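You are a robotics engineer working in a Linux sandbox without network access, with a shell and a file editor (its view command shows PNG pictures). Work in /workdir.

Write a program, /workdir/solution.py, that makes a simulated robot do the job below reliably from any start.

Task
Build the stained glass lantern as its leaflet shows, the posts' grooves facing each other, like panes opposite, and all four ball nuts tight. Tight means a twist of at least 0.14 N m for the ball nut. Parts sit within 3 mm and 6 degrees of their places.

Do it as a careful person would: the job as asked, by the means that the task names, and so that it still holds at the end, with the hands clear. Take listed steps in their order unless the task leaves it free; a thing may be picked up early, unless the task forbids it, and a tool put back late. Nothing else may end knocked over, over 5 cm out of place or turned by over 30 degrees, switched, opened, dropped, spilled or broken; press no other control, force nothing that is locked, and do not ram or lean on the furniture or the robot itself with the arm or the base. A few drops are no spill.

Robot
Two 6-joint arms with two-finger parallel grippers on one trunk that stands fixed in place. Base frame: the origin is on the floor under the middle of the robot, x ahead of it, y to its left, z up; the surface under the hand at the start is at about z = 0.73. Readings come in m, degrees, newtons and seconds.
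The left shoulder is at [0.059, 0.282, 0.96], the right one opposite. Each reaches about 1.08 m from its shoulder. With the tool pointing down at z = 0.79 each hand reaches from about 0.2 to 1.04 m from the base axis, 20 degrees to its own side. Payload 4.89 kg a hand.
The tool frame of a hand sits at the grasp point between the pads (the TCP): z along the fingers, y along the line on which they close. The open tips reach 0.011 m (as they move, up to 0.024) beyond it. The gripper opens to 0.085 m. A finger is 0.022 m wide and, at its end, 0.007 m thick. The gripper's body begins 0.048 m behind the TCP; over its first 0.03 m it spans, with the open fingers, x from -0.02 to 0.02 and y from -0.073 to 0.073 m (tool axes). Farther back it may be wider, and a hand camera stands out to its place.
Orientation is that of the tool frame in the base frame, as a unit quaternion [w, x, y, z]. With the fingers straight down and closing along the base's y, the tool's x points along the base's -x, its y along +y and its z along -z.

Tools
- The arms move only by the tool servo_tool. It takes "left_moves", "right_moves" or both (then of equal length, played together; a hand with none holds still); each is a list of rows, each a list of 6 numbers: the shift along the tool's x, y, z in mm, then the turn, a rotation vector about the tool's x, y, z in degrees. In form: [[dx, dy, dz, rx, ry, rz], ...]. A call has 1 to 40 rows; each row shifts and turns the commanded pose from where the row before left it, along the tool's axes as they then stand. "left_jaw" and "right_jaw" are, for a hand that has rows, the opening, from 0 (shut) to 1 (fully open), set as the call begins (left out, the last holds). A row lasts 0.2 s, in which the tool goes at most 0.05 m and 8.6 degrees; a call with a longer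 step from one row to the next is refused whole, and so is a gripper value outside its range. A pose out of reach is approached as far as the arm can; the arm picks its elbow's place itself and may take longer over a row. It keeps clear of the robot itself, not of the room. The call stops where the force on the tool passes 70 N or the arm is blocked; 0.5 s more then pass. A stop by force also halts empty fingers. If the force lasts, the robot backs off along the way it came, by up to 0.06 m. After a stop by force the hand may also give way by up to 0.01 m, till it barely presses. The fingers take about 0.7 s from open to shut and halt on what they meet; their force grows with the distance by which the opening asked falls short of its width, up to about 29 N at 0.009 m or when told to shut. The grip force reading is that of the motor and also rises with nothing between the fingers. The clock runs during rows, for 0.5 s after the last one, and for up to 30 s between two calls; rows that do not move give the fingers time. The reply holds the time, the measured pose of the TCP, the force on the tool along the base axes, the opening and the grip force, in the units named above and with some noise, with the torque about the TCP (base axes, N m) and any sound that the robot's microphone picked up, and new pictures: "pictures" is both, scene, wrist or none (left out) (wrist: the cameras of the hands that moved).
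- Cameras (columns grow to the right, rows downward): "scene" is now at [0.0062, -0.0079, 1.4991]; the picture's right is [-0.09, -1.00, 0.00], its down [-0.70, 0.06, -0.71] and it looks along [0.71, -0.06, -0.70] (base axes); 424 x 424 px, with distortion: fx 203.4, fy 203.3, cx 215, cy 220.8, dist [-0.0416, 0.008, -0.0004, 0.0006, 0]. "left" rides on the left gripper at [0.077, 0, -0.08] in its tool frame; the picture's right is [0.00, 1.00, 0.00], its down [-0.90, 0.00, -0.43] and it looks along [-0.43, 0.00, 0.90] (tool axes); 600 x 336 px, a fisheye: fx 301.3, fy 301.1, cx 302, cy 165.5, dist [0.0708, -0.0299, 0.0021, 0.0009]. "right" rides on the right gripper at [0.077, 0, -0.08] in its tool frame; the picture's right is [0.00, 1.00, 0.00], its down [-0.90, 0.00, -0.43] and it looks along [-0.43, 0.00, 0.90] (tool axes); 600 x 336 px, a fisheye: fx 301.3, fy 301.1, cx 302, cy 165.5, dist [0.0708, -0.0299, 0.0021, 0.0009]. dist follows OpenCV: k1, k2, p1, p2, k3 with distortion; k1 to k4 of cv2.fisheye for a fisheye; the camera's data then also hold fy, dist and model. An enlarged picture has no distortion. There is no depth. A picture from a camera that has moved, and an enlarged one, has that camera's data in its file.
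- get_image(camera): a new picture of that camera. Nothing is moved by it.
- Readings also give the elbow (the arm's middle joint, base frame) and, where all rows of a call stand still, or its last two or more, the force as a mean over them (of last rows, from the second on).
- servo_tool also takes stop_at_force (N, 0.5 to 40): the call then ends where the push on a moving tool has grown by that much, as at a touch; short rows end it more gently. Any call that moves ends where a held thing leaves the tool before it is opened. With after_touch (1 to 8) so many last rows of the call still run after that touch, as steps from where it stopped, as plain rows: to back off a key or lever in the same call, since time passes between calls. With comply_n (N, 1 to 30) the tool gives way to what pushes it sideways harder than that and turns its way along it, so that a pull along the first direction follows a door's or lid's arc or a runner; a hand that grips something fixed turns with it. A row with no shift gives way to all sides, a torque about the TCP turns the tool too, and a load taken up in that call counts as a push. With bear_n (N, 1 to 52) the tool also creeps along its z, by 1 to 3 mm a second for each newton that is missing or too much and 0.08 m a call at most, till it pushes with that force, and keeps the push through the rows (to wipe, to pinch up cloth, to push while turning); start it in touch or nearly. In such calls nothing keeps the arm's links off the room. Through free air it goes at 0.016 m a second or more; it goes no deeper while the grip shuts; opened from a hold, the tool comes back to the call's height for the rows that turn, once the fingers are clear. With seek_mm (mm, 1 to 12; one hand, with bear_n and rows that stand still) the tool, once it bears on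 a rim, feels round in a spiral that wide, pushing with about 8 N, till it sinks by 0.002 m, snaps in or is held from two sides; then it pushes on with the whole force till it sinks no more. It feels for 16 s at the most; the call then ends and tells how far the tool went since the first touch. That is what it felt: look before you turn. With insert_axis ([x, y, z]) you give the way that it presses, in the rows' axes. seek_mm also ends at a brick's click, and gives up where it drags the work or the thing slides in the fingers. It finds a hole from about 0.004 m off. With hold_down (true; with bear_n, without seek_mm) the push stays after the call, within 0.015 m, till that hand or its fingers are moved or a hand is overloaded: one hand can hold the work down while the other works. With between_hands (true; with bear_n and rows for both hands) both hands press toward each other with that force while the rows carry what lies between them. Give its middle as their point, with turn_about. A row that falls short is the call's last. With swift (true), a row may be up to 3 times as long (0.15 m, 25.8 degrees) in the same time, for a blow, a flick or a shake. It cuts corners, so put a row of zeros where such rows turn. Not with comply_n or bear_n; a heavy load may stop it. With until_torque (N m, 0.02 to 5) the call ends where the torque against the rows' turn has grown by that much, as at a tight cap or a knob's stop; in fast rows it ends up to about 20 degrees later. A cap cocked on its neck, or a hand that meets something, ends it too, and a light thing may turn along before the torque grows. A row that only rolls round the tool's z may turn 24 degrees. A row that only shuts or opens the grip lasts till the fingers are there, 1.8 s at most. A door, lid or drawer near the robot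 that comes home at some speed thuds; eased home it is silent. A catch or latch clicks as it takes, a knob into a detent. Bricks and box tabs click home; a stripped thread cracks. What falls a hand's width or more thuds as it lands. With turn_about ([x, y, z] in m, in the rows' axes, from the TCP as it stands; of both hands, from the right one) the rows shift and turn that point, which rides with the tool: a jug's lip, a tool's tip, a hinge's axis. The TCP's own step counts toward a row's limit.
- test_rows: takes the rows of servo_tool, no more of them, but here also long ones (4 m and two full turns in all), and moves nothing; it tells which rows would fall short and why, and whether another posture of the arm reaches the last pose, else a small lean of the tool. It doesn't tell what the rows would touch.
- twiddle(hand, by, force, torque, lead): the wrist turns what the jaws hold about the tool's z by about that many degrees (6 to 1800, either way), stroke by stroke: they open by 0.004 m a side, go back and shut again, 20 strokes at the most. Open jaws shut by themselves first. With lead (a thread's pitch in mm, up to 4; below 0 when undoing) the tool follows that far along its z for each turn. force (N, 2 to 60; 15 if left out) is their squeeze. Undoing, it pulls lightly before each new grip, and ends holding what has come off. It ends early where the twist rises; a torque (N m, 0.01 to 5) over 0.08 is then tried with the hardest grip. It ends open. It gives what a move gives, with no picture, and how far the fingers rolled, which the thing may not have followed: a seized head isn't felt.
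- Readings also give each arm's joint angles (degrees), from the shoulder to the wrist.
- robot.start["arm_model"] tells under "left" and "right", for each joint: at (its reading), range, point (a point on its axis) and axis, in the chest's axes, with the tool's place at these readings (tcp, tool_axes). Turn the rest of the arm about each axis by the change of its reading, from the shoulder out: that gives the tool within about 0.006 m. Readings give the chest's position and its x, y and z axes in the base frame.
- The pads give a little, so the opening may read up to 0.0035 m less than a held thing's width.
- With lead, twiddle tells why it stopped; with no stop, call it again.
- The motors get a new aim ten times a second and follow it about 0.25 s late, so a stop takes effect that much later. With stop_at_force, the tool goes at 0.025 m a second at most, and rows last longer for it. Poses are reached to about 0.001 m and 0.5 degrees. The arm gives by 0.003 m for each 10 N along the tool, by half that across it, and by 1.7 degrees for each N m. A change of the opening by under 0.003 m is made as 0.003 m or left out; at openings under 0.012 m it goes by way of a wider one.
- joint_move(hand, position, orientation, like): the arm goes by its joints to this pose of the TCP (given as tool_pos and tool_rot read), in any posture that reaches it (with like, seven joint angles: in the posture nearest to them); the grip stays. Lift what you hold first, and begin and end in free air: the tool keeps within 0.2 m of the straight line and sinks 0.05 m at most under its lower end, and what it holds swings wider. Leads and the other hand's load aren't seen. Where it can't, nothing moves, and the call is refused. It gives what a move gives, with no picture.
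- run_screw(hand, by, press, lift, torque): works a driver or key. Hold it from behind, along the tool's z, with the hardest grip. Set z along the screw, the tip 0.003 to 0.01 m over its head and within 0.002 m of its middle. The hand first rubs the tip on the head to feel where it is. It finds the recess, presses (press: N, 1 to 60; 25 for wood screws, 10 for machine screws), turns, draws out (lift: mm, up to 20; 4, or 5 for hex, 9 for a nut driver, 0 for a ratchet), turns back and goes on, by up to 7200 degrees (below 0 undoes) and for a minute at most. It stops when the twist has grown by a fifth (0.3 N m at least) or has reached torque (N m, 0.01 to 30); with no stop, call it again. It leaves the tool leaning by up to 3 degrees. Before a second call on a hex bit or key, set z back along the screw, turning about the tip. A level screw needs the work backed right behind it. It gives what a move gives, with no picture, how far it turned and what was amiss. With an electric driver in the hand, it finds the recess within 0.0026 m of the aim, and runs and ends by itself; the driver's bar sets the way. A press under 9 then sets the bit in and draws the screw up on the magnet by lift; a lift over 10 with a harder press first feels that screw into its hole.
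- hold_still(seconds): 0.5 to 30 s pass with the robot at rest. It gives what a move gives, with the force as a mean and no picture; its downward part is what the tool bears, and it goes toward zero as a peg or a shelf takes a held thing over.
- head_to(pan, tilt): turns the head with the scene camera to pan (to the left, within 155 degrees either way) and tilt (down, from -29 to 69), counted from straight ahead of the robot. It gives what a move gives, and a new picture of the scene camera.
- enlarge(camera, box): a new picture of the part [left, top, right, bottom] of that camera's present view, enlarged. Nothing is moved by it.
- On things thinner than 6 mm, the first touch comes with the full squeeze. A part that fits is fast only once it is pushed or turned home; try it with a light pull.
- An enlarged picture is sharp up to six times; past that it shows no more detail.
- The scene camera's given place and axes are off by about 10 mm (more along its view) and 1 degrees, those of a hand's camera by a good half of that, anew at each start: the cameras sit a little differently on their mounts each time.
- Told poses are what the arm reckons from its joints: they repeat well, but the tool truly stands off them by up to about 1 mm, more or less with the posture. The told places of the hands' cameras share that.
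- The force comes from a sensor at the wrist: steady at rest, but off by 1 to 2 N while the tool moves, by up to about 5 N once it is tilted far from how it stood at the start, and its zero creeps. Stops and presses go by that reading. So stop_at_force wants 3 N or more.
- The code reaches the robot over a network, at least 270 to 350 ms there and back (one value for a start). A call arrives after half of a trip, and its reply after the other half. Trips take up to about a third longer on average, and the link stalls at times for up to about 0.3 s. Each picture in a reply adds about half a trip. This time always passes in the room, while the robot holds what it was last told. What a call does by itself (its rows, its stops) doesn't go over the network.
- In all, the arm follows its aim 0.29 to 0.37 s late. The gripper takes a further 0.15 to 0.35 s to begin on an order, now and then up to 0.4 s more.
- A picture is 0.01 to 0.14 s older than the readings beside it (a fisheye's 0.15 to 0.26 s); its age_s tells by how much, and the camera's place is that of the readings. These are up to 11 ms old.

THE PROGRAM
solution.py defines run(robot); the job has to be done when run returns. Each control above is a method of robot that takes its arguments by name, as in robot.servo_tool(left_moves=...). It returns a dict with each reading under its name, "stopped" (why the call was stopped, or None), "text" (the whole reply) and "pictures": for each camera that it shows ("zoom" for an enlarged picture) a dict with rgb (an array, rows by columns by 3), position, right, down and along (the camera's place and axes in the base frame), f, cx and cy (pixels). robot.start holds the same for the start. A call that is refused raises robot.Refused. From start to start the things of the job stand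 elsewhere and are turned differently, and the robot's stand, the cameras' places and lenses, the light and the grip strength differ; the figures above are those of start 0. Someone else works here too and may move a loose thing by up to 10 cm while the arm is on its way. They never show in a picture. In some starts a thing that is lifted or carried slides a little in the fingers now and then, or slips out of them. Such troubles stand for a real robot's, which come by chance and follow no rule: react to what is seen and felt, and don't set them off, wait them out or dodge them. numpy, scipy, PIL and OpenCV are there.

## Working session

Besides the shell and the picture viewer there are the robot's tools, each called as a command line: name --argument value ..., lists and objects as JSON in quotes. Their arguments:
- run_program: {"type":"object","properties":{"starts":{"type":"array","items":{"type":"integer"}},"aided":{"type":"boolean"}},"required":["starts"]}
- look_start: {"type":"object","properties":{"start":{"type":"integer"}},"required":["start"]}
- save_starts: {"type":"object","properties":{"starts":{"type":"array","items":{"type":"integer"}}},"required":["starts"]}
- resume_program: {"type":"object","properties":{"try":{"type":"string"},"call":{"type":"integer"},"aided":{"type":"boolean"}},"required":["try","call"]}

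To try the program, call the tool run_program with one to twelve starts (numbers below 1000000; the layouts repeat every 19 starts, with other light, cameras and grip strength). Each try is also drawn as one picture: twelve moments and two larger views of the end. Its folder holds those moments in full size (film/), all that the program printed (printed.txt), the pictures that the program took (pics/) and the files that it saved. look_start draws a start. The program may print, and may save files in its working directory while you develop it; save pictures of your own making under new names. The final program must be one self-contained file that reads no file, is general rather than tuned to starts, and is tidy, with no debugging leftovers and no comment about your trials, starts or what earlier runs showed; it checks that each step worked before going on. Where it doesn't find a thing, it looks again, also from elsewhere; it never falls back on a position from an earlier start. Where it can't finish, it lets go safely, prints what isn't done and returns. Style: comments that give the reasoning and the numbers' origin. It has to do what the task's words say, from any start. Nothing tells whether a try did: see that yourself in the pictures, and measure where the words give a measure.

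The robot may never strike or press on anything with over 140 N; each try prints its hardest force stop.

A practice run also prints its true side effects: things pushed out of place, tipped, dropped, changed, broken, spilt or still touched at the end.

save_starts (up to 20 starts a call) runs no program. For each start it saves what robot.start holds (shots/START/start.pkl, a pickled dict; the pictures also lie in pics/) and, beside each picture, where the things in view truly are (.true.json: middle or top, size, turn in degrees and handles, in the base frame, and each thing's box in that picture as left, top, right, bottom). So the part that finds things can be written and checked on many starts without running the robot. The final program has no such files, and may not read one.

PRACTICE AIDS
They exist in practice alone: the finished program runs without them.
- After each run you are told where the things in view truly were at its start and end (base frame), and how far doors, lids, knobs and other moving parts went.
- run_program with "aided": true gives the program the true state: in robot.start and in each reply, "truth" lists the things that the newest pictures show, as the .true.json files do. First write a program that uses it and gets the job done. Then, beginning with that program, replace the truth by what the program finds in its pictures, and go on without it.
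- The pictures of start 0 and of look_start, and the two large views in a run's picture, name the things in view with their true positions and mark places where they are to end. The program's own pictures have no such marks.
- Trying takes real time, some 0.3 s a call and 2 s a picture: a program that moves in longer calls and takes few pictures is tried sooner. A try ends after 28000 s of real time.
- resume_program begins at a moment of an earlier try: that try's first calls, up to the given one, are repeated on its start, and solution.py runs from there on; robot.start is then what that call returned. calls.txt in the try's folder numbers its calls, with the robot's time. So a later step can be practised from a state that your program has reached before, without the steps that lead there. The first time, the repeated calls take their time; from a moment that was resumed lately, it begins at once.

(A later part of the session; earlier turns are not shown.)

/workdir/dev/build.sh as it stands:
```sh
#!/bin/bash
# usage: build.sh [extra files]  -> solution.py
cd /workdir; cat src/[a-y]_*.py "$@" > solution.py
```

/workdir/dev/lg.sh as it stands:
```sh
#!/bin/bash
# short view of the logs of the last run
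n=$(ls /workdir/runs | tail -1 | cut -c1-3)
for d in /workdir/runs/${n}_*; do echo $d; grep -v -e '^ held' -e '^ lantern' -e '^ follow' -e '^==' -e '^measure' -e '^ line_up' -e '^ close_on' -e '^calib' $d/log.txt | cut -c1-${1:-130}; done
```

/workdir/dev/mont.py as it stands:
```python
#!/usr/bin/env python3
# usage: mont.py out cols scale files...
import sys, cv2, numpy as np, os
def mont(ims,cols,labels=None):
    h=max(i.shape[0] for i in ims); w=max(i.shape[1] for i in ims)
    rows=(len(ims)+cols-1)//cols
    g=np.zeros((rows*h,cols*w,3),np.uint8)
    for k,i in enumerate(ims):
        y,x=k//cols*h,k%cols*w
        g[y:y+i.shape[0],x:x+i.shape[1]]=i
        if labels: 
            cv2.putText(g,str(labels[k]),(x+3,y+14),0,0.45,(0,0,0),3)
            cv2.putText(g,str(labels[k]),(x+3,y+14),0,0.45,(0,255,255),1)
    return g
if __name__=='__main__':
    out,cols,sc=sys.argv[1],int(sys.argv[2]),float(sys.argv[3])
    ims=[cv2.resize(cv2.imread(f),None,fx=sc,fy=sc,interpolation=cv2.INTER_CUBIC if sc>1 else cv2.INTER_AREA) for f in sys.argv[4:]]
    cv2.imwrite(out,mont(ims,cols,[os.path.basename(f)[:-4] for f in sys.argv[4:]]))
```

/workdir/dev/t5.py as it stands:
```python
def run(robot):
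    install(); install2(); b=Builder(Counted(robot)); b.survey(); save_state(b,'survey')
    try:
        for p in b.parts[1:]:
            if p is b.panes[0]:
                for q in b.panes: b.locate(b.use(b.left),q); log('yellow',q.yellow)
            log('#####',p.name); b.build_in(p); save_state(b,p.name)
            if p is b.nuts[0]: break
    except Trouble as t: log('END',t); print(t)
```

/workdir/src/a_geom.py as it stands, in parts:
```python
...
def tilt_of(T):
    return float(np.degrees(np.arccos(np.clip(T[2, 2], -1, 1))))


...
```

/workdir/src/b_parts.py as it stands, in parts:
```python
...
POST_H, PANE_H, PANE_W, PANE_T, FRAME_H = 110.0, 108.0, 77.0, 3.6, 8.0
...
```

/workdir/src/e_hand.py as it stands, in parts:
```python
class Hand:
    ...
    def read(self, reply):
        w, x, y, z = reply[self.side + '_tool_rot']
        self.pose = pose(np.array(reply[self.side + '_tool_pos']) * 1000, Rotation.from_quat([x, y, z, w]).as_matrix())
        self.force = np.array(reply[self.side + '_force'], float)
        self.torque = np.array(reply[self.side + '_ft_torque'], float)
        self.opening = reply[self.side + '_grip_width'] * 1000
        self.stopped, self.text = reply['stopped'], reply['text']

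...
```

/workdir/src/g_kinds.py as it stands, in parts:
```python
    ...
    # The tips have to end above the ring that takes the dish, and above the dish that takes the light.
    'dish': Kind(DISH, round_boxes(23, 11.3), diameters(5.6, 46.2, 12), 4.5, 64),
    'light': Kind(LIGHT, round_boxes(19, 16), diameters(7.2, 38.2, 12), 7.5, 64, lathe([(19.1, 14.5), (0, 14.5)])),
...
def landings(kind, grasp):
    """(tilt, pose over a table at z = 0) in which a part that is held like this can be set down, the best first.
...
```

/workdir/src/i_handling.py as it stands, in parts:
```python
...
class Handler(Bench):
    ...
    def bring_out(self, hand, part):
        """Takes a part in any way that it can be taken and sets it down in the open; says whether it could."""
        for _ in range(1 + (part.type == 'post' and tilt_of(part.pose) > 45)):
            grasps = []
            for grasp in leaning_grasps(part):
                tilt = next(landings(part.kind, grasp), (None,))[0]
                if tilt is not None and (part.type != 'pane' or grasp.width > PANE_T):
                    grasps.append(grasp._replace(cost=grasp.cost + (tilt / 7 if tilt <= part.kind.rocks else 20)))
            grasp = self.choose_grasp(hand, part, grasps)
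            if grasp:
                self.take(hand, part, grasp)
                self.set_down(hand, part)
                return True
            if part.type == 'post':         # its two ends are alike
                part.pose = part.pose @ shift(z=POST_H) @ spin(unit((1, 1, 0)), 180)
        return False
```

```bash
cd /workdir; python3 - <<'E'
def sub(f,a,b,n=1):
    s=open(f).read(); assert a in s,(f,a); open(f,'w').write(s.replace(a,b,n))
sub('src/g_kinds.py',"46.2, 12), 4.5, 64)","46.2, 12), 4.5, 72)")
sub('src/i_handling.py',"""                tilt = next(landings(part.kind, grasp), (None,))[0]
                if tilt is not None and (part.type != 'pane' or grasp.width > PANE_T):
                    grasps.append(grasp._replace(cost=grasp.cost + (tilt / 7 if tilt <= part.kind.rocks else 20)))
""","""                tilt, T = next(landings(part.kind, grasp), (None, None))
                if tilt is not None and (part.type != 'pane' or grasp.width > PANE_T):
                    cost = tilt / 7 + 15 * (tilt > part.kind.rocks) + max(135 - tilt_of(T @ grasp.pose), 0) / 10
                    grasps.append(grasp._replace(cost=grasp.cost + cost))
""")
E
dev/build.sh dev/hook.py dev/t5.py
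```

```text
(no output)
```

run_program --starts '[0,1,2]'

```text
start 0: the program ran to its end; ended at 733 s after 333 calls; force stops 0; side effects: lan pane1 is still touched; picture: runs/015_start0/film.png
truly, at the start (base frame, m): lantern base middle [0.717, -0.031, 0.805], turned -94.0 degrees; candle dish middle [0.539, -0.066, 0.736], turned 128.0 degrees; tea light middle [0.866, 0.027, 0.738], turned -75.0 degrees; grooved corner post middle [0.602, 0.22, 0.795], turned -177.0 degrees; grooved corner post middle [0.604, 0.176, 0.795], turned 93.0 degrees; grooved corner post middle [0.607, 0.132, 0.795], turned -87.0 degrees; grooved corner post middle [0.609, 0.088, 0.795], turned 93.0 degrees; tulip pane middle [0.732, 0.229, 0.794], turned -177.0 degrees; diamond pane middle [0.739, 0.097, 0.794], turned -177.0 degrees; tulip pane middle [0.734, 0.185, 0.794], turned -177.0 degrees; diamond pane middle [0.736, 0.141, 0.794], turned -177.0 degrees; top frame middle [0.84, -0.194, 0.756], turned 87.0 degrees; lantern roof middle [0.698, -0.445, 0.756], turned -158.0 degrees; ball nut middle [0.623, -0.256, 0.74], turned 161.0 degrees; ball nut middle [0.921, -0.243, 0.74], turned -114.0 degrees; ball nut middle [0.921, -0.089, 0.74], turned -9.0 degrees
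truly, at the end (base frame, m): lantern base middle [0.729, -0.032, 0.813], turned -94.0 degrees; candle dish middle [0.722, -0.031, 0.766], turned 168.0 degrees; tea light middle [0.723, -0.032, 0.771], turned -95.0 degrees; grooved corner post middle [0.777, 0.01, 0.808], turned 176.0 degrees; grooved corner post middle [0.681, -0.073, 0.821], turned -4.0 degrees; grooved corner post middle [0.688, 0.016, 0.821], turned -94.0 degrees; grooved corner post middle [0.77, -0.08, 0.808], turned 85.0 degrees; tulip pane middle [0.732, 0.229, 0.794], turned -177.0 degrees; diamond pane middle [0.736, 0.012, 0.912], turned 177.0 degrees; tulip pane middle [0.734, 0.185, 0.794], turned -177.0 degrees; diamond pane middle [0.736, 0.141, 0.794], turned -177.0 degrees; top frame middle [0.84, -0.194, 0.756], turned 87.0 degrees; lantern roof middle [0.698, -0.445, 0.756], turned -158.0 degrees; ball nut middle [0.623, -0.256, 0.74], turned 161.0 degrees; ball nut middle [0.921, -0.243, 0.74], turned -114.0 degrees; ball nut middle [0.921, -0.089, 0.74], turned -9.0 degrees
pane 1: the pane 1 sticks on its way down
the pane 1 sticks on its way down

start 1: the program ran to its end; ended at 1358 s after 566 calls; force stops 0; side effects: none; picture: runs/015_start1/film.png
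truly, at the start (base frame, m): lantern base middle [0.707, -0.034, 0.805], turned 153.0 degrees; candle dish middle [0.548, -0.415, 0.736], turned 57.0 degrees; tea light middle [0.443, -0.09, 0.738], turned -102.0 degrees; grooved corner post middle [0.6, 0.265, 0.795], turned -170.0 degrees; grooved corner post middle [0.608, 0.221, 0.795], turned 100.0 degrees; grooved corner post middle [0.615, 0.178, 0.795], turned -80.0 degrees; grooved corner post middle [0.623, 0.135, 0.795], turned 100.0 degrees; tulip pane middle [0.728, 0.289, 0.794], turned -170.0 degrees; diamond pane middle [0.751, 0.159, 0.794], turned -170.0 degrees; tulip pane middle [0.735, 0.246, 0.794], turned -170.0 degrees; diamond pane middle [0.743, 0.202, 0.794], turned -170.0 degrees; top frame middle [0.733, -0.207, 0.756], turned 90.0 degrees; lantern roof middle [0.525, -0.226, 0.765], turned 53.0 degrees; ball nut middle [0.56, -0.004, 0.74], turned -64.0 degrees; ball nut middle [0.482, -0.308, 0.74], turned -127.0 degrees; ball nut middle [0.67, -0.368, 0.74], turned -106.0 degrees
truly, at the end (base frame, m): lantern base middle [0.706, -0.034, 0.805], turned 153.0 degrees; candle dish middle [0.706, -0.034, 0.758], turned 119.0 degrees; tea light middle [0.706, -0.035, 0.763], turned -101.0 degrees; grooved corner post middle [0.646, -0.055, 0.807], turned -26.0 degrees; grooved corner post middle [0.766, -0.014, 0.807], turned 153.0 degrees; grooved corner post middle [0.686, 0.026, 0.807], turned -117.0 degrees; grooved corner post middle [0.727, -0.094, 0.807], turned 63.0 degrees; tulip pane middle [0.687, -0.075, 0.806], turned -27.0 degrees; diamond pane middle [0.665, -0.014, 0.806], turned -116.0 degrees; tulip pane middle [0.727, 0.005, 0.806], turned -27.0 degrees;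 diamond pane middle [0.746, -0.054, 0.806], turned -117.0 degrees; top frame middle [0.706, -0.035, 0.866], turned 64.0 degrees; lantern roof middle [0.525, -0.226, 0.765], turned 53.0 degrees; ball nut middle [0.56, -0.004, 0.74], turned -64.0 degrees; ball nut middle [0.482, -0.308, 0.74], turned -127.0 degrees; ball nut middle [0.646, -0.054, 0.882], turned 34.0 degrees
dish: the dish is no longer where it was

start 2: the program ran to its end; ended at 1192 s after 589 calls; force stops 0; side effects: lan pane2 is still touched; picture: runs/015_start2/film.png
truly, at the start (base frame, m): lantern base middle [0.534, -0.121, 0.805], turned -84.0 degrees; candle dish middle [0.58, -0.535, 0.736], turned 161.0 degrees; tea light middle [0.391, -0.3, 0.738], turned -142.0 degrees; grooved corner post middle [0.486, 0.159, 0.795], turned -167.0 degrees; grooved corner post middle [0.495, 0.116, 0.795], turned 103.0 degrees; grooved corner post middle [0.505, 0.073, 0.795], turned -77.0 degrees; grooved corner post middle [0.514, 0.03, 0.795], turned 103.0 degrees; tulip pane middle [0.612, 0.188, 0.794], turned -167.0 degrees; diamond pane middle [0.641, 0.06, 0.794], turned -167.0 degrees; tulip pane middle [0.622, 0.145, 0.794], turned -167.0 degrees; diamond pane middle [0.631, 0.103, 0.794], turned -167.0 degrees; top frame middle [0.633, -0.307, 0.756], turned 90.0 degrees; lantern roof middle [0.424, -0.401, 0.764], turned -37.0 degrees; ball nut middle [0.664, -0.216, 0.74], turned -31.0 degrees; ball nut middle [0.73, -0.211, 0.74], turned -14.0 degrees; ball nut middle [0.408, -0.224, 0.74], turned 34.0 degrees
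truly, at the end (base frame, m): lantern base middle [0.538, -0.124, 0.805], turned -87.0 degrees; candle dish middle [0.538, -0.124, 0.758], turned -138.0 degrees; tea light middle [0.538, -0.124, 0.763], turned -153.0 degrees; grooved corner post middle [0.58, -0.077, 0.807], turned 178.0 degrees; grooved corner post middle [0.495, -0.172, 0.807], turned 2.0 degrees; grooved corner post middle [0.49, -0.082, 0.807], turned -87.0 degrees; grooved corner post middle [0.585, -0.167, 0.807], turned 93.0 degrees; tulip pane middle [0.612, 0.189, 0.794], turned -167.0 degrees; diamond pane middle [0.535, -0.08, 0.806], turned -176.0 degrees; tulip pane middle [0.581, -0.123, 0.918], turned -84.0 degrees; diamond pane middle [0.54, -0.17, 0.806], turned -176.0 degrees; top frame middle [0.633, -0.307, 0.756], turned 90.0 degrees; lantern roof middle [0.424, -0.401, 0.764], turned -37.0 degrees; ball nut middle [0.664, -0.216, 0.74], turned -31.0 degrees; ball nut middle [0.73, -0.211, 0.74], turned -14.0 degrees; ball nut middle [0.408, -0.224, 0.74], turned 34.0 degrees
pane 3: the pane 3 does not go in
the pane 3 does not go in
```

```bash
cd /workdir; dev/lg.sh | grep -v '^ sink'
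```

```text
/workdir/runs/015_start0
##### dish
##### light
 lower_onto_table #95 [ 455.04 -185.17  729.99] yaw 0.39 tilt 0.00 tilt 0 tool [ 454.46 -185.73  755.54] yaw -74.97 tilt 169.49
##### post 1
##### post 2
##### post 3
##### post 4
yellow -0.25297847390174866
yellow -0.24945113062858582
yellow 0.3689449429512024
yellow 0.5374731421470642
##### pane 1
TROUBLE pane 1 the pane 1 sticks on its way down
END the pane 1 sticks on its way down
/workdir/runs/015_start1
##### dish
!! close_on the dish is no longer where it was
TROUBLE dish the dish is no longer where it was
 spot dish [ 617.   -433.53  736.35] yaw 0.00 tilt 0.00
 lower_onto_table #80 [ 357.26 -256.4   731.65] yaw 20.06 tilt 0.00 tilt 0 tool [ 357.36 -254.4   756.54] yaw 109.77 tilt 169.13
##### light
##### post 1
##### post 2
##### post 3
##### post 4
yellow -0.30170565843582153
yellow -0.22339241206645966
yellow 0.31426551938056946
yellow 0.4685262143611908
##### pane 1
##### pane 2
##### pane 3
##### pane 4
##### frame
##### nut 1
 lower_onto_table #514 [382.02 -39.05 731.65] yaw -0.04 tilt 0.00 tilt 32 tool [394.92 -25.06 754.92] yaw -129.70 tilt 112.10
time: 1243.1 4.103477255741893 F [ 0.8  0.6 -0.1] T [-40. 140. -40.] open 28.8 
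time: 1304.2 2.4041244390819294 F [ 0.1  0.7 -0.1] T [-60.  30. -40.] open 28.8 
time: 1340.7 1.4917257926256937 F [0.3 0.6 0.3] T [-60.  70. -40.] open 28.8 the twist at the wrist rose to the torque asked for
time: 1353.1 1.4918964396746865 F [0.4 1.3 0.4] T [-160.   70.  -40.] open 29.2 the twist at the wrist rose to the torque asked fo
/workdir/runs/015_start2
##### dish
 lower_onto_table #62 [ 311.28 -183.99  730.65] yaw 59.80 tilt 0.00 tilt 0 tool [ 308.65 -183.88  755.56] yaw 179.90 tilt 169.09
##### light
##### post 1
##### post 2
##### post 3
##### post 4
yellow -0.27844494581222534
yellow -0.2670413851737976
yellow 0.39139649271965027
yellow 0.49423471093177795
##### pane 1
##### pane 2
##### pane 3
TROUBLE pane 3 the pane 3 does not go in
END the pane 3 does not go in
```

```bash
cd /workdir; sed -n '/##### pane 1/,$p' runs/015_start0/log.txt | cut -c1-150; echo; sed -n '/##### pane 3/,$p' runs/015_start2/log.txt | grep -v '^ held' | cut -c1-150 | head -16;  grep -c 'STOP' runs/015_*/log.txt
```

```text
##### pane 1
measure pane 1 [740.14  99.17 740.69] yaw 3.25 tilt 0.43 q 0.82 moved [ 0.14 -0.22 -0.18] 0.3s
 follow pane 1 q 0.76 [-0.63 -0.93  0.13] [-0.1  -0.11 -0.24]
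 close_on #310 pane 1 tool [738.6  97.8 845.4] yaw 3.09 tilt 179.43 held [-0.05  0.    0.82] F [-1.1 -2.4 -0.2] T [-270. -120.   20.] open 4.4 
 held pane 1 q 0.83 [-14.26  -0.03   3.38] [ 0.34 -9.01  0.44] open 4.4
 held pane 1 q 0.76 [-0.05 -0.45 -0.21] [ 0.25 -0.26  0.04] open 4.4
 lantern q 0.77 [-0.02  0.29  0.4 ] [-0.13  0.09 -0.13]
 held pane 1 q 0.81 [-0.   -0.06  0.19] [ 0.05  0.16 -0.06] open 4.4
 lantern q 0.77 [ 0.29 -0.16  0.14] [-0.05  0.05 -0.06]
 line_up #319 [  0.61   0.25 117.34] [ 0.06 -0.46 -0.13] F [-1.3  0.9  0.9] T [ -90. -130.  -30.] open 4.4 
 sink #330 to 104.0 [ -0.25  -0.44 103.11] [ 0.15 -0.11 -0.01] F [-6.2  1.8  9.7] T [-100. -350.    0.] open 4.4 
 sink #331 to 5.0 [-1.96 -0.81 92.69] [ 0.03  0.23 -0.13] F [-5.9  1.5  2.7] T [-60.   0. -20.] open 4.4 STOP
 sink #332 to 5.0 [-1.42 -1.19 91.2 ] [-0.08  0.11 -0.14] F [-5.7  1.5  1.9] T [-100.   30.  -10.] open 4.4 STOP
 sink #333 to 5.0 [-1.9  -0.92 90.18] [-0.    0.47  0.21] F [-5.8  1.6  1.8] T [-120.   10.  -10.] open 4.4 STOP
TROUBLE pane 1 the pane 1 sticks on its way down
END the pane 1 sticks on its way down

##### pane 3
measure pane 3 [622.22 144.77 739.15] yaw 12.95 tilt 1.81 q 0.84 moved [-0.52 -2.04 -0.65] 0.4s
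 follow pane 3 q 0.81 [ 0.54  0.14 -0.07] [-0.01  0.01  0.14]
 close_on #373 pane 3 tool [621.6 147.8 842.8] yaw 12.99 tilt 178.30 held [-0.06  0.    0.  ] F [-0.2 -1.4  0. ] T [ 20. -50. -20.] open 4.4 
 lantern q 0.89 [-0.11  0.3  -0.06] [ 0.05  0.01 -0.02]
 lantern q 0.88 [ 0.28 -0.28 -0.06] [-0.02 -0.07  0.01]
 line_up #382 [ 13.26   0.2  124.54] [-0.09 -5.76  0.69] F [-0.4 -0.1 -1.2] T [ 10. -40.  10.] open 4.4 
 sink #387 to 104.0 [  2.15  -0.01 113.23] [-0.05 -0.32 -0.04] F [-1.   6.6  1.5] T [530.  20.   0.] open 4.4 STOP
 sink #400 to 104.0 [  0.42  -0.06 113.23] [-0.07  0.4  -0.03] F [-0.5  2.8  0.6] T [340. 140. -30.] open 4.4 STOP
 sink #413 to 104.0 [ -1.75  -0.62 114.63] [-0.25  0.03  0.16] F [-0.2  1.4  0.6] T [330. -10.  20.] open 4.4 STOP
 sink #422 to 104.0 [  0.62  -0.37 116.38] [ 0.34 -0.11  0.17] F [ 0.7 -1.4  0.2] T [210. 100. -30.] open 4.4 STOP
 sink #433 to 104.0 [ -0.25   1.04 115.68] [ 0.15 -0.34 -0.25] F [ 0.1 -0.5  0.8] T [220.  20. -20.] open 4.4 STOP
 sink #446 to 104.0 [ -0.69  -1.05 115.14] [-0.24  0.07 -0.29] F [-0.3 -0.5  0.8] T [ 20. -30.   0.] open 4.4 STOP
 sink #459 to 104.0 [  1.51  -0.13 116.36] [ 0.19 -0.14 -0.11] F [-0.4 -0.6  0.2] T [-20. -30.   0.] open 4.4 STOP
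 sink #472 to 104.0 [ -0.4    1.12 116.14] [ 0.2  -0.19 -0.07] F [ 0.6 -0.6  0.4] T [ 90.  80. -10.] open 4.4 STOP
 sink #484 to 104.0 [  0.83  -1.64 116.42] [ 0.16  0.09 -0.1 ] F [ 0.9 -0.4  0. ] T [ 60. 140. -20.] open 4.4 STOP
runs/015_start0/log.txt:8
runs/015_start1/log.txt:13
runs/015_start2/log.txt:27
```

```bash
cd /workdir; python3 dev/mont.py view/a.png 3 0.66 $(ls runs/015_start0/ov/* | tail -n 30| grep -e h_pane -e lantern | tail -4 | tail -3) $(ls runs/015_start2/ov/*h_pane3* | sed -n '1p;3p') $(ls runs/015_start2/ov/*lantern* | tail -1)
```

```text
(no output)
```

View /workdir/view/a.png

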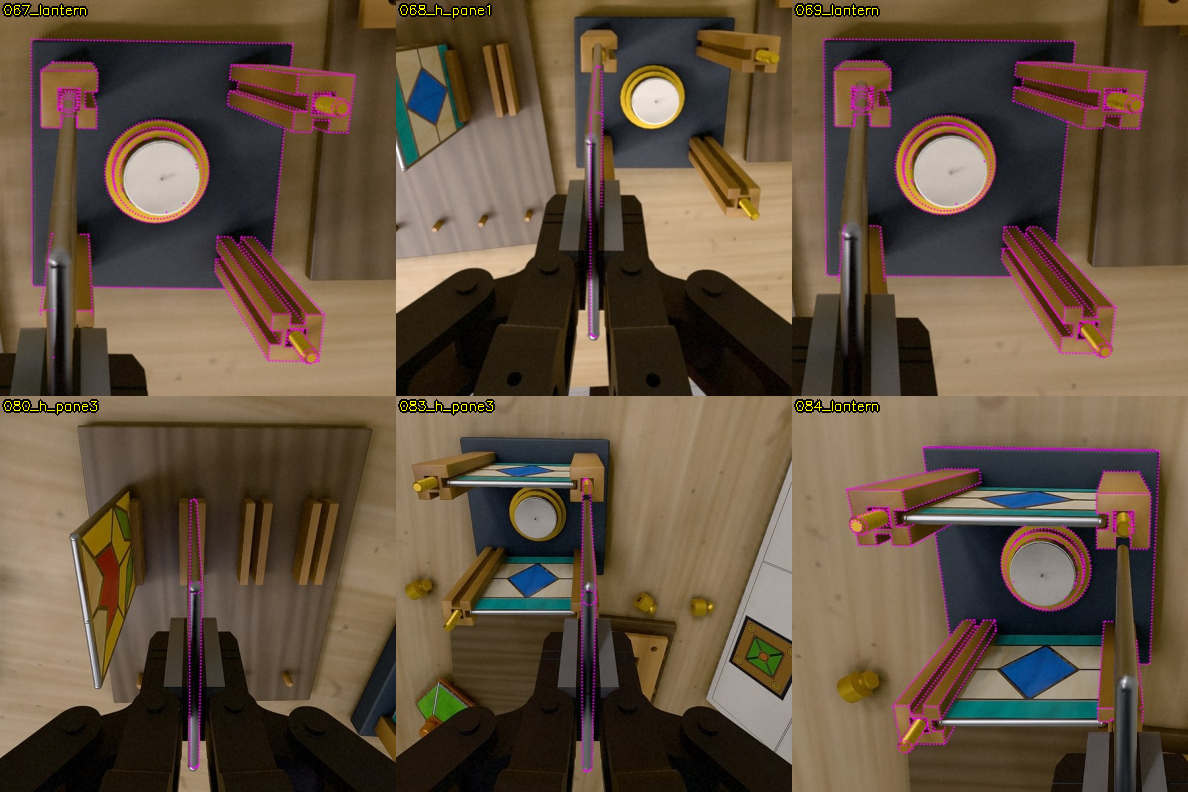

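```bash
cd /workdir; ls; wc -l src/* dev/*; cat dev/build.sh; cat src/a_geom.py src/b_parts.py
```

```text
dev
pics
runs
shots
solution.py
src
start0
view
   154 src/a_geom.py
    91 src/b_parts.py
   145 src/c_vision.py
   110 src/d_arm.py
   209 src/e_hand.py
   159 src/f_survey.py
   234 src/g_kinds.py
   200 src/h_scene.py
   143 src/i_handling.py
   205 src/j_job.py
     3 dev/build.sh
    10 dev/d1.py
    10 dev/d2.py
    63 dev/fit0.py
    15 dev/grip.py
   134 dev/hook.py
     4 dev/lg.sh
    62 dev/lib0.py
     7 dev/load.py
     8 dev/m1.py
    29 dev/meas1.py
    49 dev/meas2.py
    30 dev/meas3.py
    12 dev/meas4.py
    25 dev/meas5.py
    18 dev/mont.py
    22 dev/room.py
     6 dev/showlog.py
     5 dev/st.py
    37 dev/t1.py
    21 dev/t2.py
    13 dev/t3.py
    13 dev/t4.py
     9 dev/t5.py
    14 dev/truth.py
    12 dev/v1.py
    22 dev/v2.py
    38 dev/v3.py
    15 dev/v4.py
     9 dev/v5.py
     5 dev/v6.py
    19 dev/v7.py
  2389 total
#!/bin/bash
# usage: build.sh [extra files]  -> solution.py
cd /workdir; cat src/[a-y]_*.py "$@" > solution.py
from collections import namedtuple
from copy import copy
from functools import lru_cache

import cv2
import numpy as np
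from scipy.spatial.transform import Rotation

# ---------------------------------------------------------------- geometry
# Lengths are in mm and angles in degrees throughout. A pose is a 4 x 4 matrix.

X, Y, Z = np.eye(3)


def rot(vector):
    """Rotation matrix of a rotation vector."""
    return cv2.Rodrigues(np.radians(np.asarray(vector, float)))[0]


def rotvec(matrix):
    return Rotation.from_matrix(matrix[:3, :3]).as_rotvec(degrees=True)


def pose(place=(0, 0, 0), turn=np.eye(3)):
    out = np.eye(4)
    out[:3, :3], out[:3, 3] = turn[:3, :3], place
    return out


def shift(x=0.0, y=0.0, z=0.0):
    return pose((x, y, z))


def spin(axis, angle):
    return pose(turn=rot(np.asarray(axis) * angle))


def flat(place, yaw=0.0):
    """Pose of a thing that stands level."""
    return pose(place, rot(Z * yaw))


def nudge(x):
    """Pose of three shifts and a rotation vector."""
    return pose(x[:3], rot(x[3:6]))


def inv(T):
    return pose(-T[:3, :3].T @ T[:3, 3], T[:3, :3].T)


def apply(T, points):
    return np.asarray(points, float) @ T[:3, :3].T + T[:3, 3]


def at(T):
    return T[:3, 3].copy()


def norm(v):
    return float(np.linalg.norm(v))


def unit(v):
    return np.asarray(v, float) / max(norm(v), 1e-9)


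def heading(v):
    return float(np.degrees(np.arctan2(v[1], v[0])))


def yaw_of(T):
    return heading(T[:3, 0])


def tilt_of(T):
    return float(np.degrees(np.arccos(np.clip(T[2, 2], -1, 1))))


def wrap(angle, period=360.0):
    return (angle + period / 2) % period - period / 2


class Shape:
    """A surface of convex quads, and the edges by which a picture shows it.

    An edge is (vertex, vertex, face, face). With faces -1 it is a crease and always shows;
    else it lies in a smooth surface and shows only where it forms the outline.
    """

    def __init__(self, vertices, faces, edges):
        self.vertices = np.asarray(vertices, float)
        self.faces = np.asarray(faces, int).reshape(-1, 4)
        self.edges = np.asarray(edges, int).reshape(-1, 4)

    def __add__(self, other):
        nv, nf = len(self.vertices), len(self.faces)
        edges = other.edges + [nv, nv, nf, nf]
        edges[other.edges < 0] = -1
        return Shape(np.vstack([self.vertices, other.vertices]),
                     np.vstack([self.faces, other.faces + nv]), np.vstack([self.edges, edges]))

    def placed(self, T):
        return Shape(apply(T, self.vertices), self.faces, self.edges)

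    def blind(self):
        """The same surface, only to hide what lies behind it."""
        return Shape(self.vertices, self.faces, [])


NOTHING = Shape(np.zeros((0, 3)), [], [])


def join(shapes):
    shapes = list(shapes)
    return sum(shapes[1:], shapes[0])


def lathe(profile, sides=24, crease=30):
    """Turns (radius, z) points about z. With four sides it is square, the radius half a side."""
    profile = np.asarray(profile, float)
    angles = (np.arange(sides) + 0.5) * 2 * np.pi / sides
    ring = np.c_[np.cos(angles), np.sin(angles)] * (np.sqrt(2) if sides == 4 else 1)
    vertices = [(*(r * d), z) for r, z in profile for d in ring]
    slope = [heading(d) for d in np.diff(profile, axis=0)]
    faces, edges = [], []
    for i, (r, _) in enumerate(profile):
        for k in range(sides):
            a, b = i * sides + k, i * sides + (k + 1) % sides
            last = i == len(profile) - 1
            if not last:
                faces.append((a, b, b + sides, a + sides))
                if abs(profile[i + 1, 1] - profile[i, 1]) > 0.01:
                    before = i * sides + (k - 1) % sides
                    edges.append((a, a + sides, -1, -1) if sides == 4 else (a, a + sides, a, before))
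            if r > 0.01:
                sharp = i == 0 or last or abs(wrap(slope[i] - slope[i - 1])) > crease
                edges.append((a, b, -1, -1) if sharp else (a, b, a, a - sides))
    return Shape(vertices, faces, edges)


def prism(outline, z0, z1):
    """The walls over a closed outline."""
    n = len(outline)
    vertices = [(x, y, z) for z in (z0, z1) for x, y in outline]
    pairs = [(k, (k + 1) % n) for k in range(n)]
    edges = [e for a, b in pairs for e in ((a, b, -1, -1), (a + n, b + n, -1, -1), (a, a + n, -1, -1))]
    return Shape(vertices, [(a, b, b + n, a + n) for a, b in pairs], edges)


def box(x0, x1, y0, y1, z0, z1):
    walls = prism([(x0, y0), (x1, y0), (x1, y1), (x0, y1)], z0, z1)
    return Shape(walls.vertices, np.vstack([walls.faces, [(0, 1, 2, 3), (4, 5, 6, 7)]]), walls.edges)


# ---------------------------------------------------------------- the kit
# The sizes were measured on the parts. Each part has its origin in the middle of its underside.

TABLE = 730.0           # as the task gives it; the cameras measure the last millimetres
BOARD = 10.0            # the two boards on which the kit is laid out
PITCH, ROWS = 44.0, 130.0       # on their board, posts and panes stand in two rows
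PLATE, RING = 22.0, 2.7         # top of the base plate, and height of the ring on it
ROD_AT, ROD_TOP = 45.05, 150.0
POST_H, PANE_H, PANE_W, PANE_T, FRAME_H = 110.0, 108.0, 77.0, 3.6, 8.0
FRAME_Z = PLATE + POST_H
NUT_Z = FRAME_Z + FRAME_H
ROOF_PLUG = 6.0
LEAFLET_LEAN = 0.15     # mm back for each mm up, at the least
CORNERS = [(1, 1), (-1, 1), (-1, -1), (1, -1)]

ROD = (lathe([(3.45, PLATE), (3.45, 127), (2.9, 130.5)], 4)
       + lathe([(2.95, 130.5), (2.95, 148.5), (2.0, ROD_TOP), (0, ROD_TOP)], 12))
RODS = [ROD.placed(shift(ROD_AT * x, ROD_AT * y)) for x, y in CORNERS]
# The plate's edges are rounded, so its outline shows short of its top and its underside.
BASE = (lathe([(65.85, 1.7), (65.85, PLATE - 1.7), (0, PLATE - 1.7)], 4) + join(RODS)
        + lathe([(27.45, PLATE + RING), (23.45, PLATE + RING)]))
DISH = lathe([(0, 0), (23.1, 0), (23.1, 11.3), (20.05, 11.3), (20.05, 2.2), (0, 2.2)])
LIGHT = lathe([(0, 0), (19.1, 0), (19.1, 14.5), (0, 14.5)])
NUT = lathe([(2.6, 0), (10.05, 0), (10.05, 12.1), (7, 12.1), (3.9, 15), (5.8, 17), (6.55, 21.2),
             (3, 24.2), (0, 25)], 16, 25)
# A post has a square bore, and grooves in its faces toward +x and +y.
POST = (prism([(-10, -10), (10, -10), (10, -2.9), (5.7, -2.9), (5.7, 2.9), (10, 2.9), (10, 10),
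               (2.9, 10), (2.9, 5.7), (-2.9, 5.7), (-2.9, 10), (-10, 10)], 0, POST_H)
        + lathe([(3.95, 0), (3.95, POST_H)], 4)
        + join(box(*r, 0, POST_H).blind() for r in [(-10, -4, -10, 10), (-4, 10, -10, -4), (4, 5.6, -4, 5.6),
                                                    (-4, 4, 4, 5.6), (3, 10, 3, 10)]))
FRAME = (lathe([(31, 0), (59, 0), (59, FRAME_H), (31, FRAME_H), (31, 0)], 4)
         + join(lathe([(3.5, 0), (3.5, FRAME_H)], 12).placed(shift(ROD_AT * x, ROD_AT * y)) for x, y in CORNERS))
ROOF = (lathe([(30, 0), (30, ROOF_PLUG), (35.05, ROOF_PLUG), (35.05, 8.7), (0, 8.7)], 4)
        + lathe([(31, 8.7), (8, 32)], 4).blind() + lathe([(10.05, 32), (10.05, 34.1), (0, 34.1)], 4)
        + lathe([(0, 40.2), (8.95, 40.2), (8.95, 51.7), (0, 51.7)], 16))
TRAY = box(-135, 135, -104.5, 104.5, 0, BOARD)


def make_pane():
    """Glass in the x-z plane with a round lead along each of its four edges."""
    r = PANE_T / 2
    x, z = PANE_W / 2 - r, PANE_H - r

    def lead(length):
        return lathe([(0, -r), (0.7 * r, -0.7 * r), (r, 0), (r, length), (0.7 * r, length + 0.7 * r),
                      (0, length + r)], 8, 60)
    return (join(lead(z - r).placed(shift(s * x, 0, r)) for s in (-1, 1))
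            + join(lead(2 * x).placed(shift(-x, 0, h) @ spin(Y, 90)) for h in (r, z))
            + box(-x, x, -0.8, 0.8, r, z).blind())


PANE = make_pane()


# ---------------------------------------------------------------- the gripper
# The told mount of a hand camera, in the tool frame. The true one is found at each start.
MOUNT = pose((77, 0, -80.2), rot(Y * -25.5) @ rot(Z * 90))
PAD = 11.0              # half a finger's width


def tip_z(opening):
    """How far the finger tips reach beyond the TCP: they swing on links 57.5 mm long."""
    return np.sqrt(57.5 ** 2 - (opening / 2 - 5.7) ** 2) - 33.6


def finger_cover(opening):
    """What the fingers and their links hide from the camera."""
    t, half = tip_z(opening), opening / 2
    return join(box(-x, x, s * (half + near), s * (half + far), t - back, t - front).blind()
                for s in (-1, 1) for x, near, far, front, back in
                [(11.6, 0.2, 7.5, -0.3, 38), (8, 7, 19, 8, 38), (20, 0, 36, 37, 70), (20, -half, 40, 72, 90)])


@lru_cache(None)
def hand_balls(opening):
    """The gripper and its camera as balls (x, y, z, radius) in the tool frame; the last eight are its back part."""
    t, half = tip_z(opening), opening / 2
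    knuckle = np.array([55 + 0.083 * opening, -64 - 0.27 * opening])
    side = [(x, half + 3.5, t - 3.5 - 6 * k, 3.5) for x in (-7.5, -2.5, 2.5, 7.5) for k in range(6)]
    side += [(x, half + y, t - 0.5, 0.5) for x in (-10, 10) for y in (0.5, 6.5)]
    side += [(0, half + 9.5, t - 16, 7.5), (0, half + 11, t - 27, 8.5)]
    for x in (-9, 9):
        for k in np.linspace(0, 1, 4):
            side.append((x, *((1 - k) * np.array([half + 10, t - 45]) + k * np.array([15, -77])), 10.5))
            side.append((x, *((1 - k) * np.array([half + 23, t - 50]) + k * knuckle), 10.5))
    side = np.array(side + [(0, 26, -88, 22), (-38, 8, -102, 20)])
    back = [(0, 0, -85, 22), (55, 0, -107, 13)] + [(83, y, -93, 20) for y in (-14, 0, 14)]
    return np.vstack([side, side * [1, -1, 1, 1], back, [(0, 0, z, 41) for z in (-125, -160, -195)]])
```

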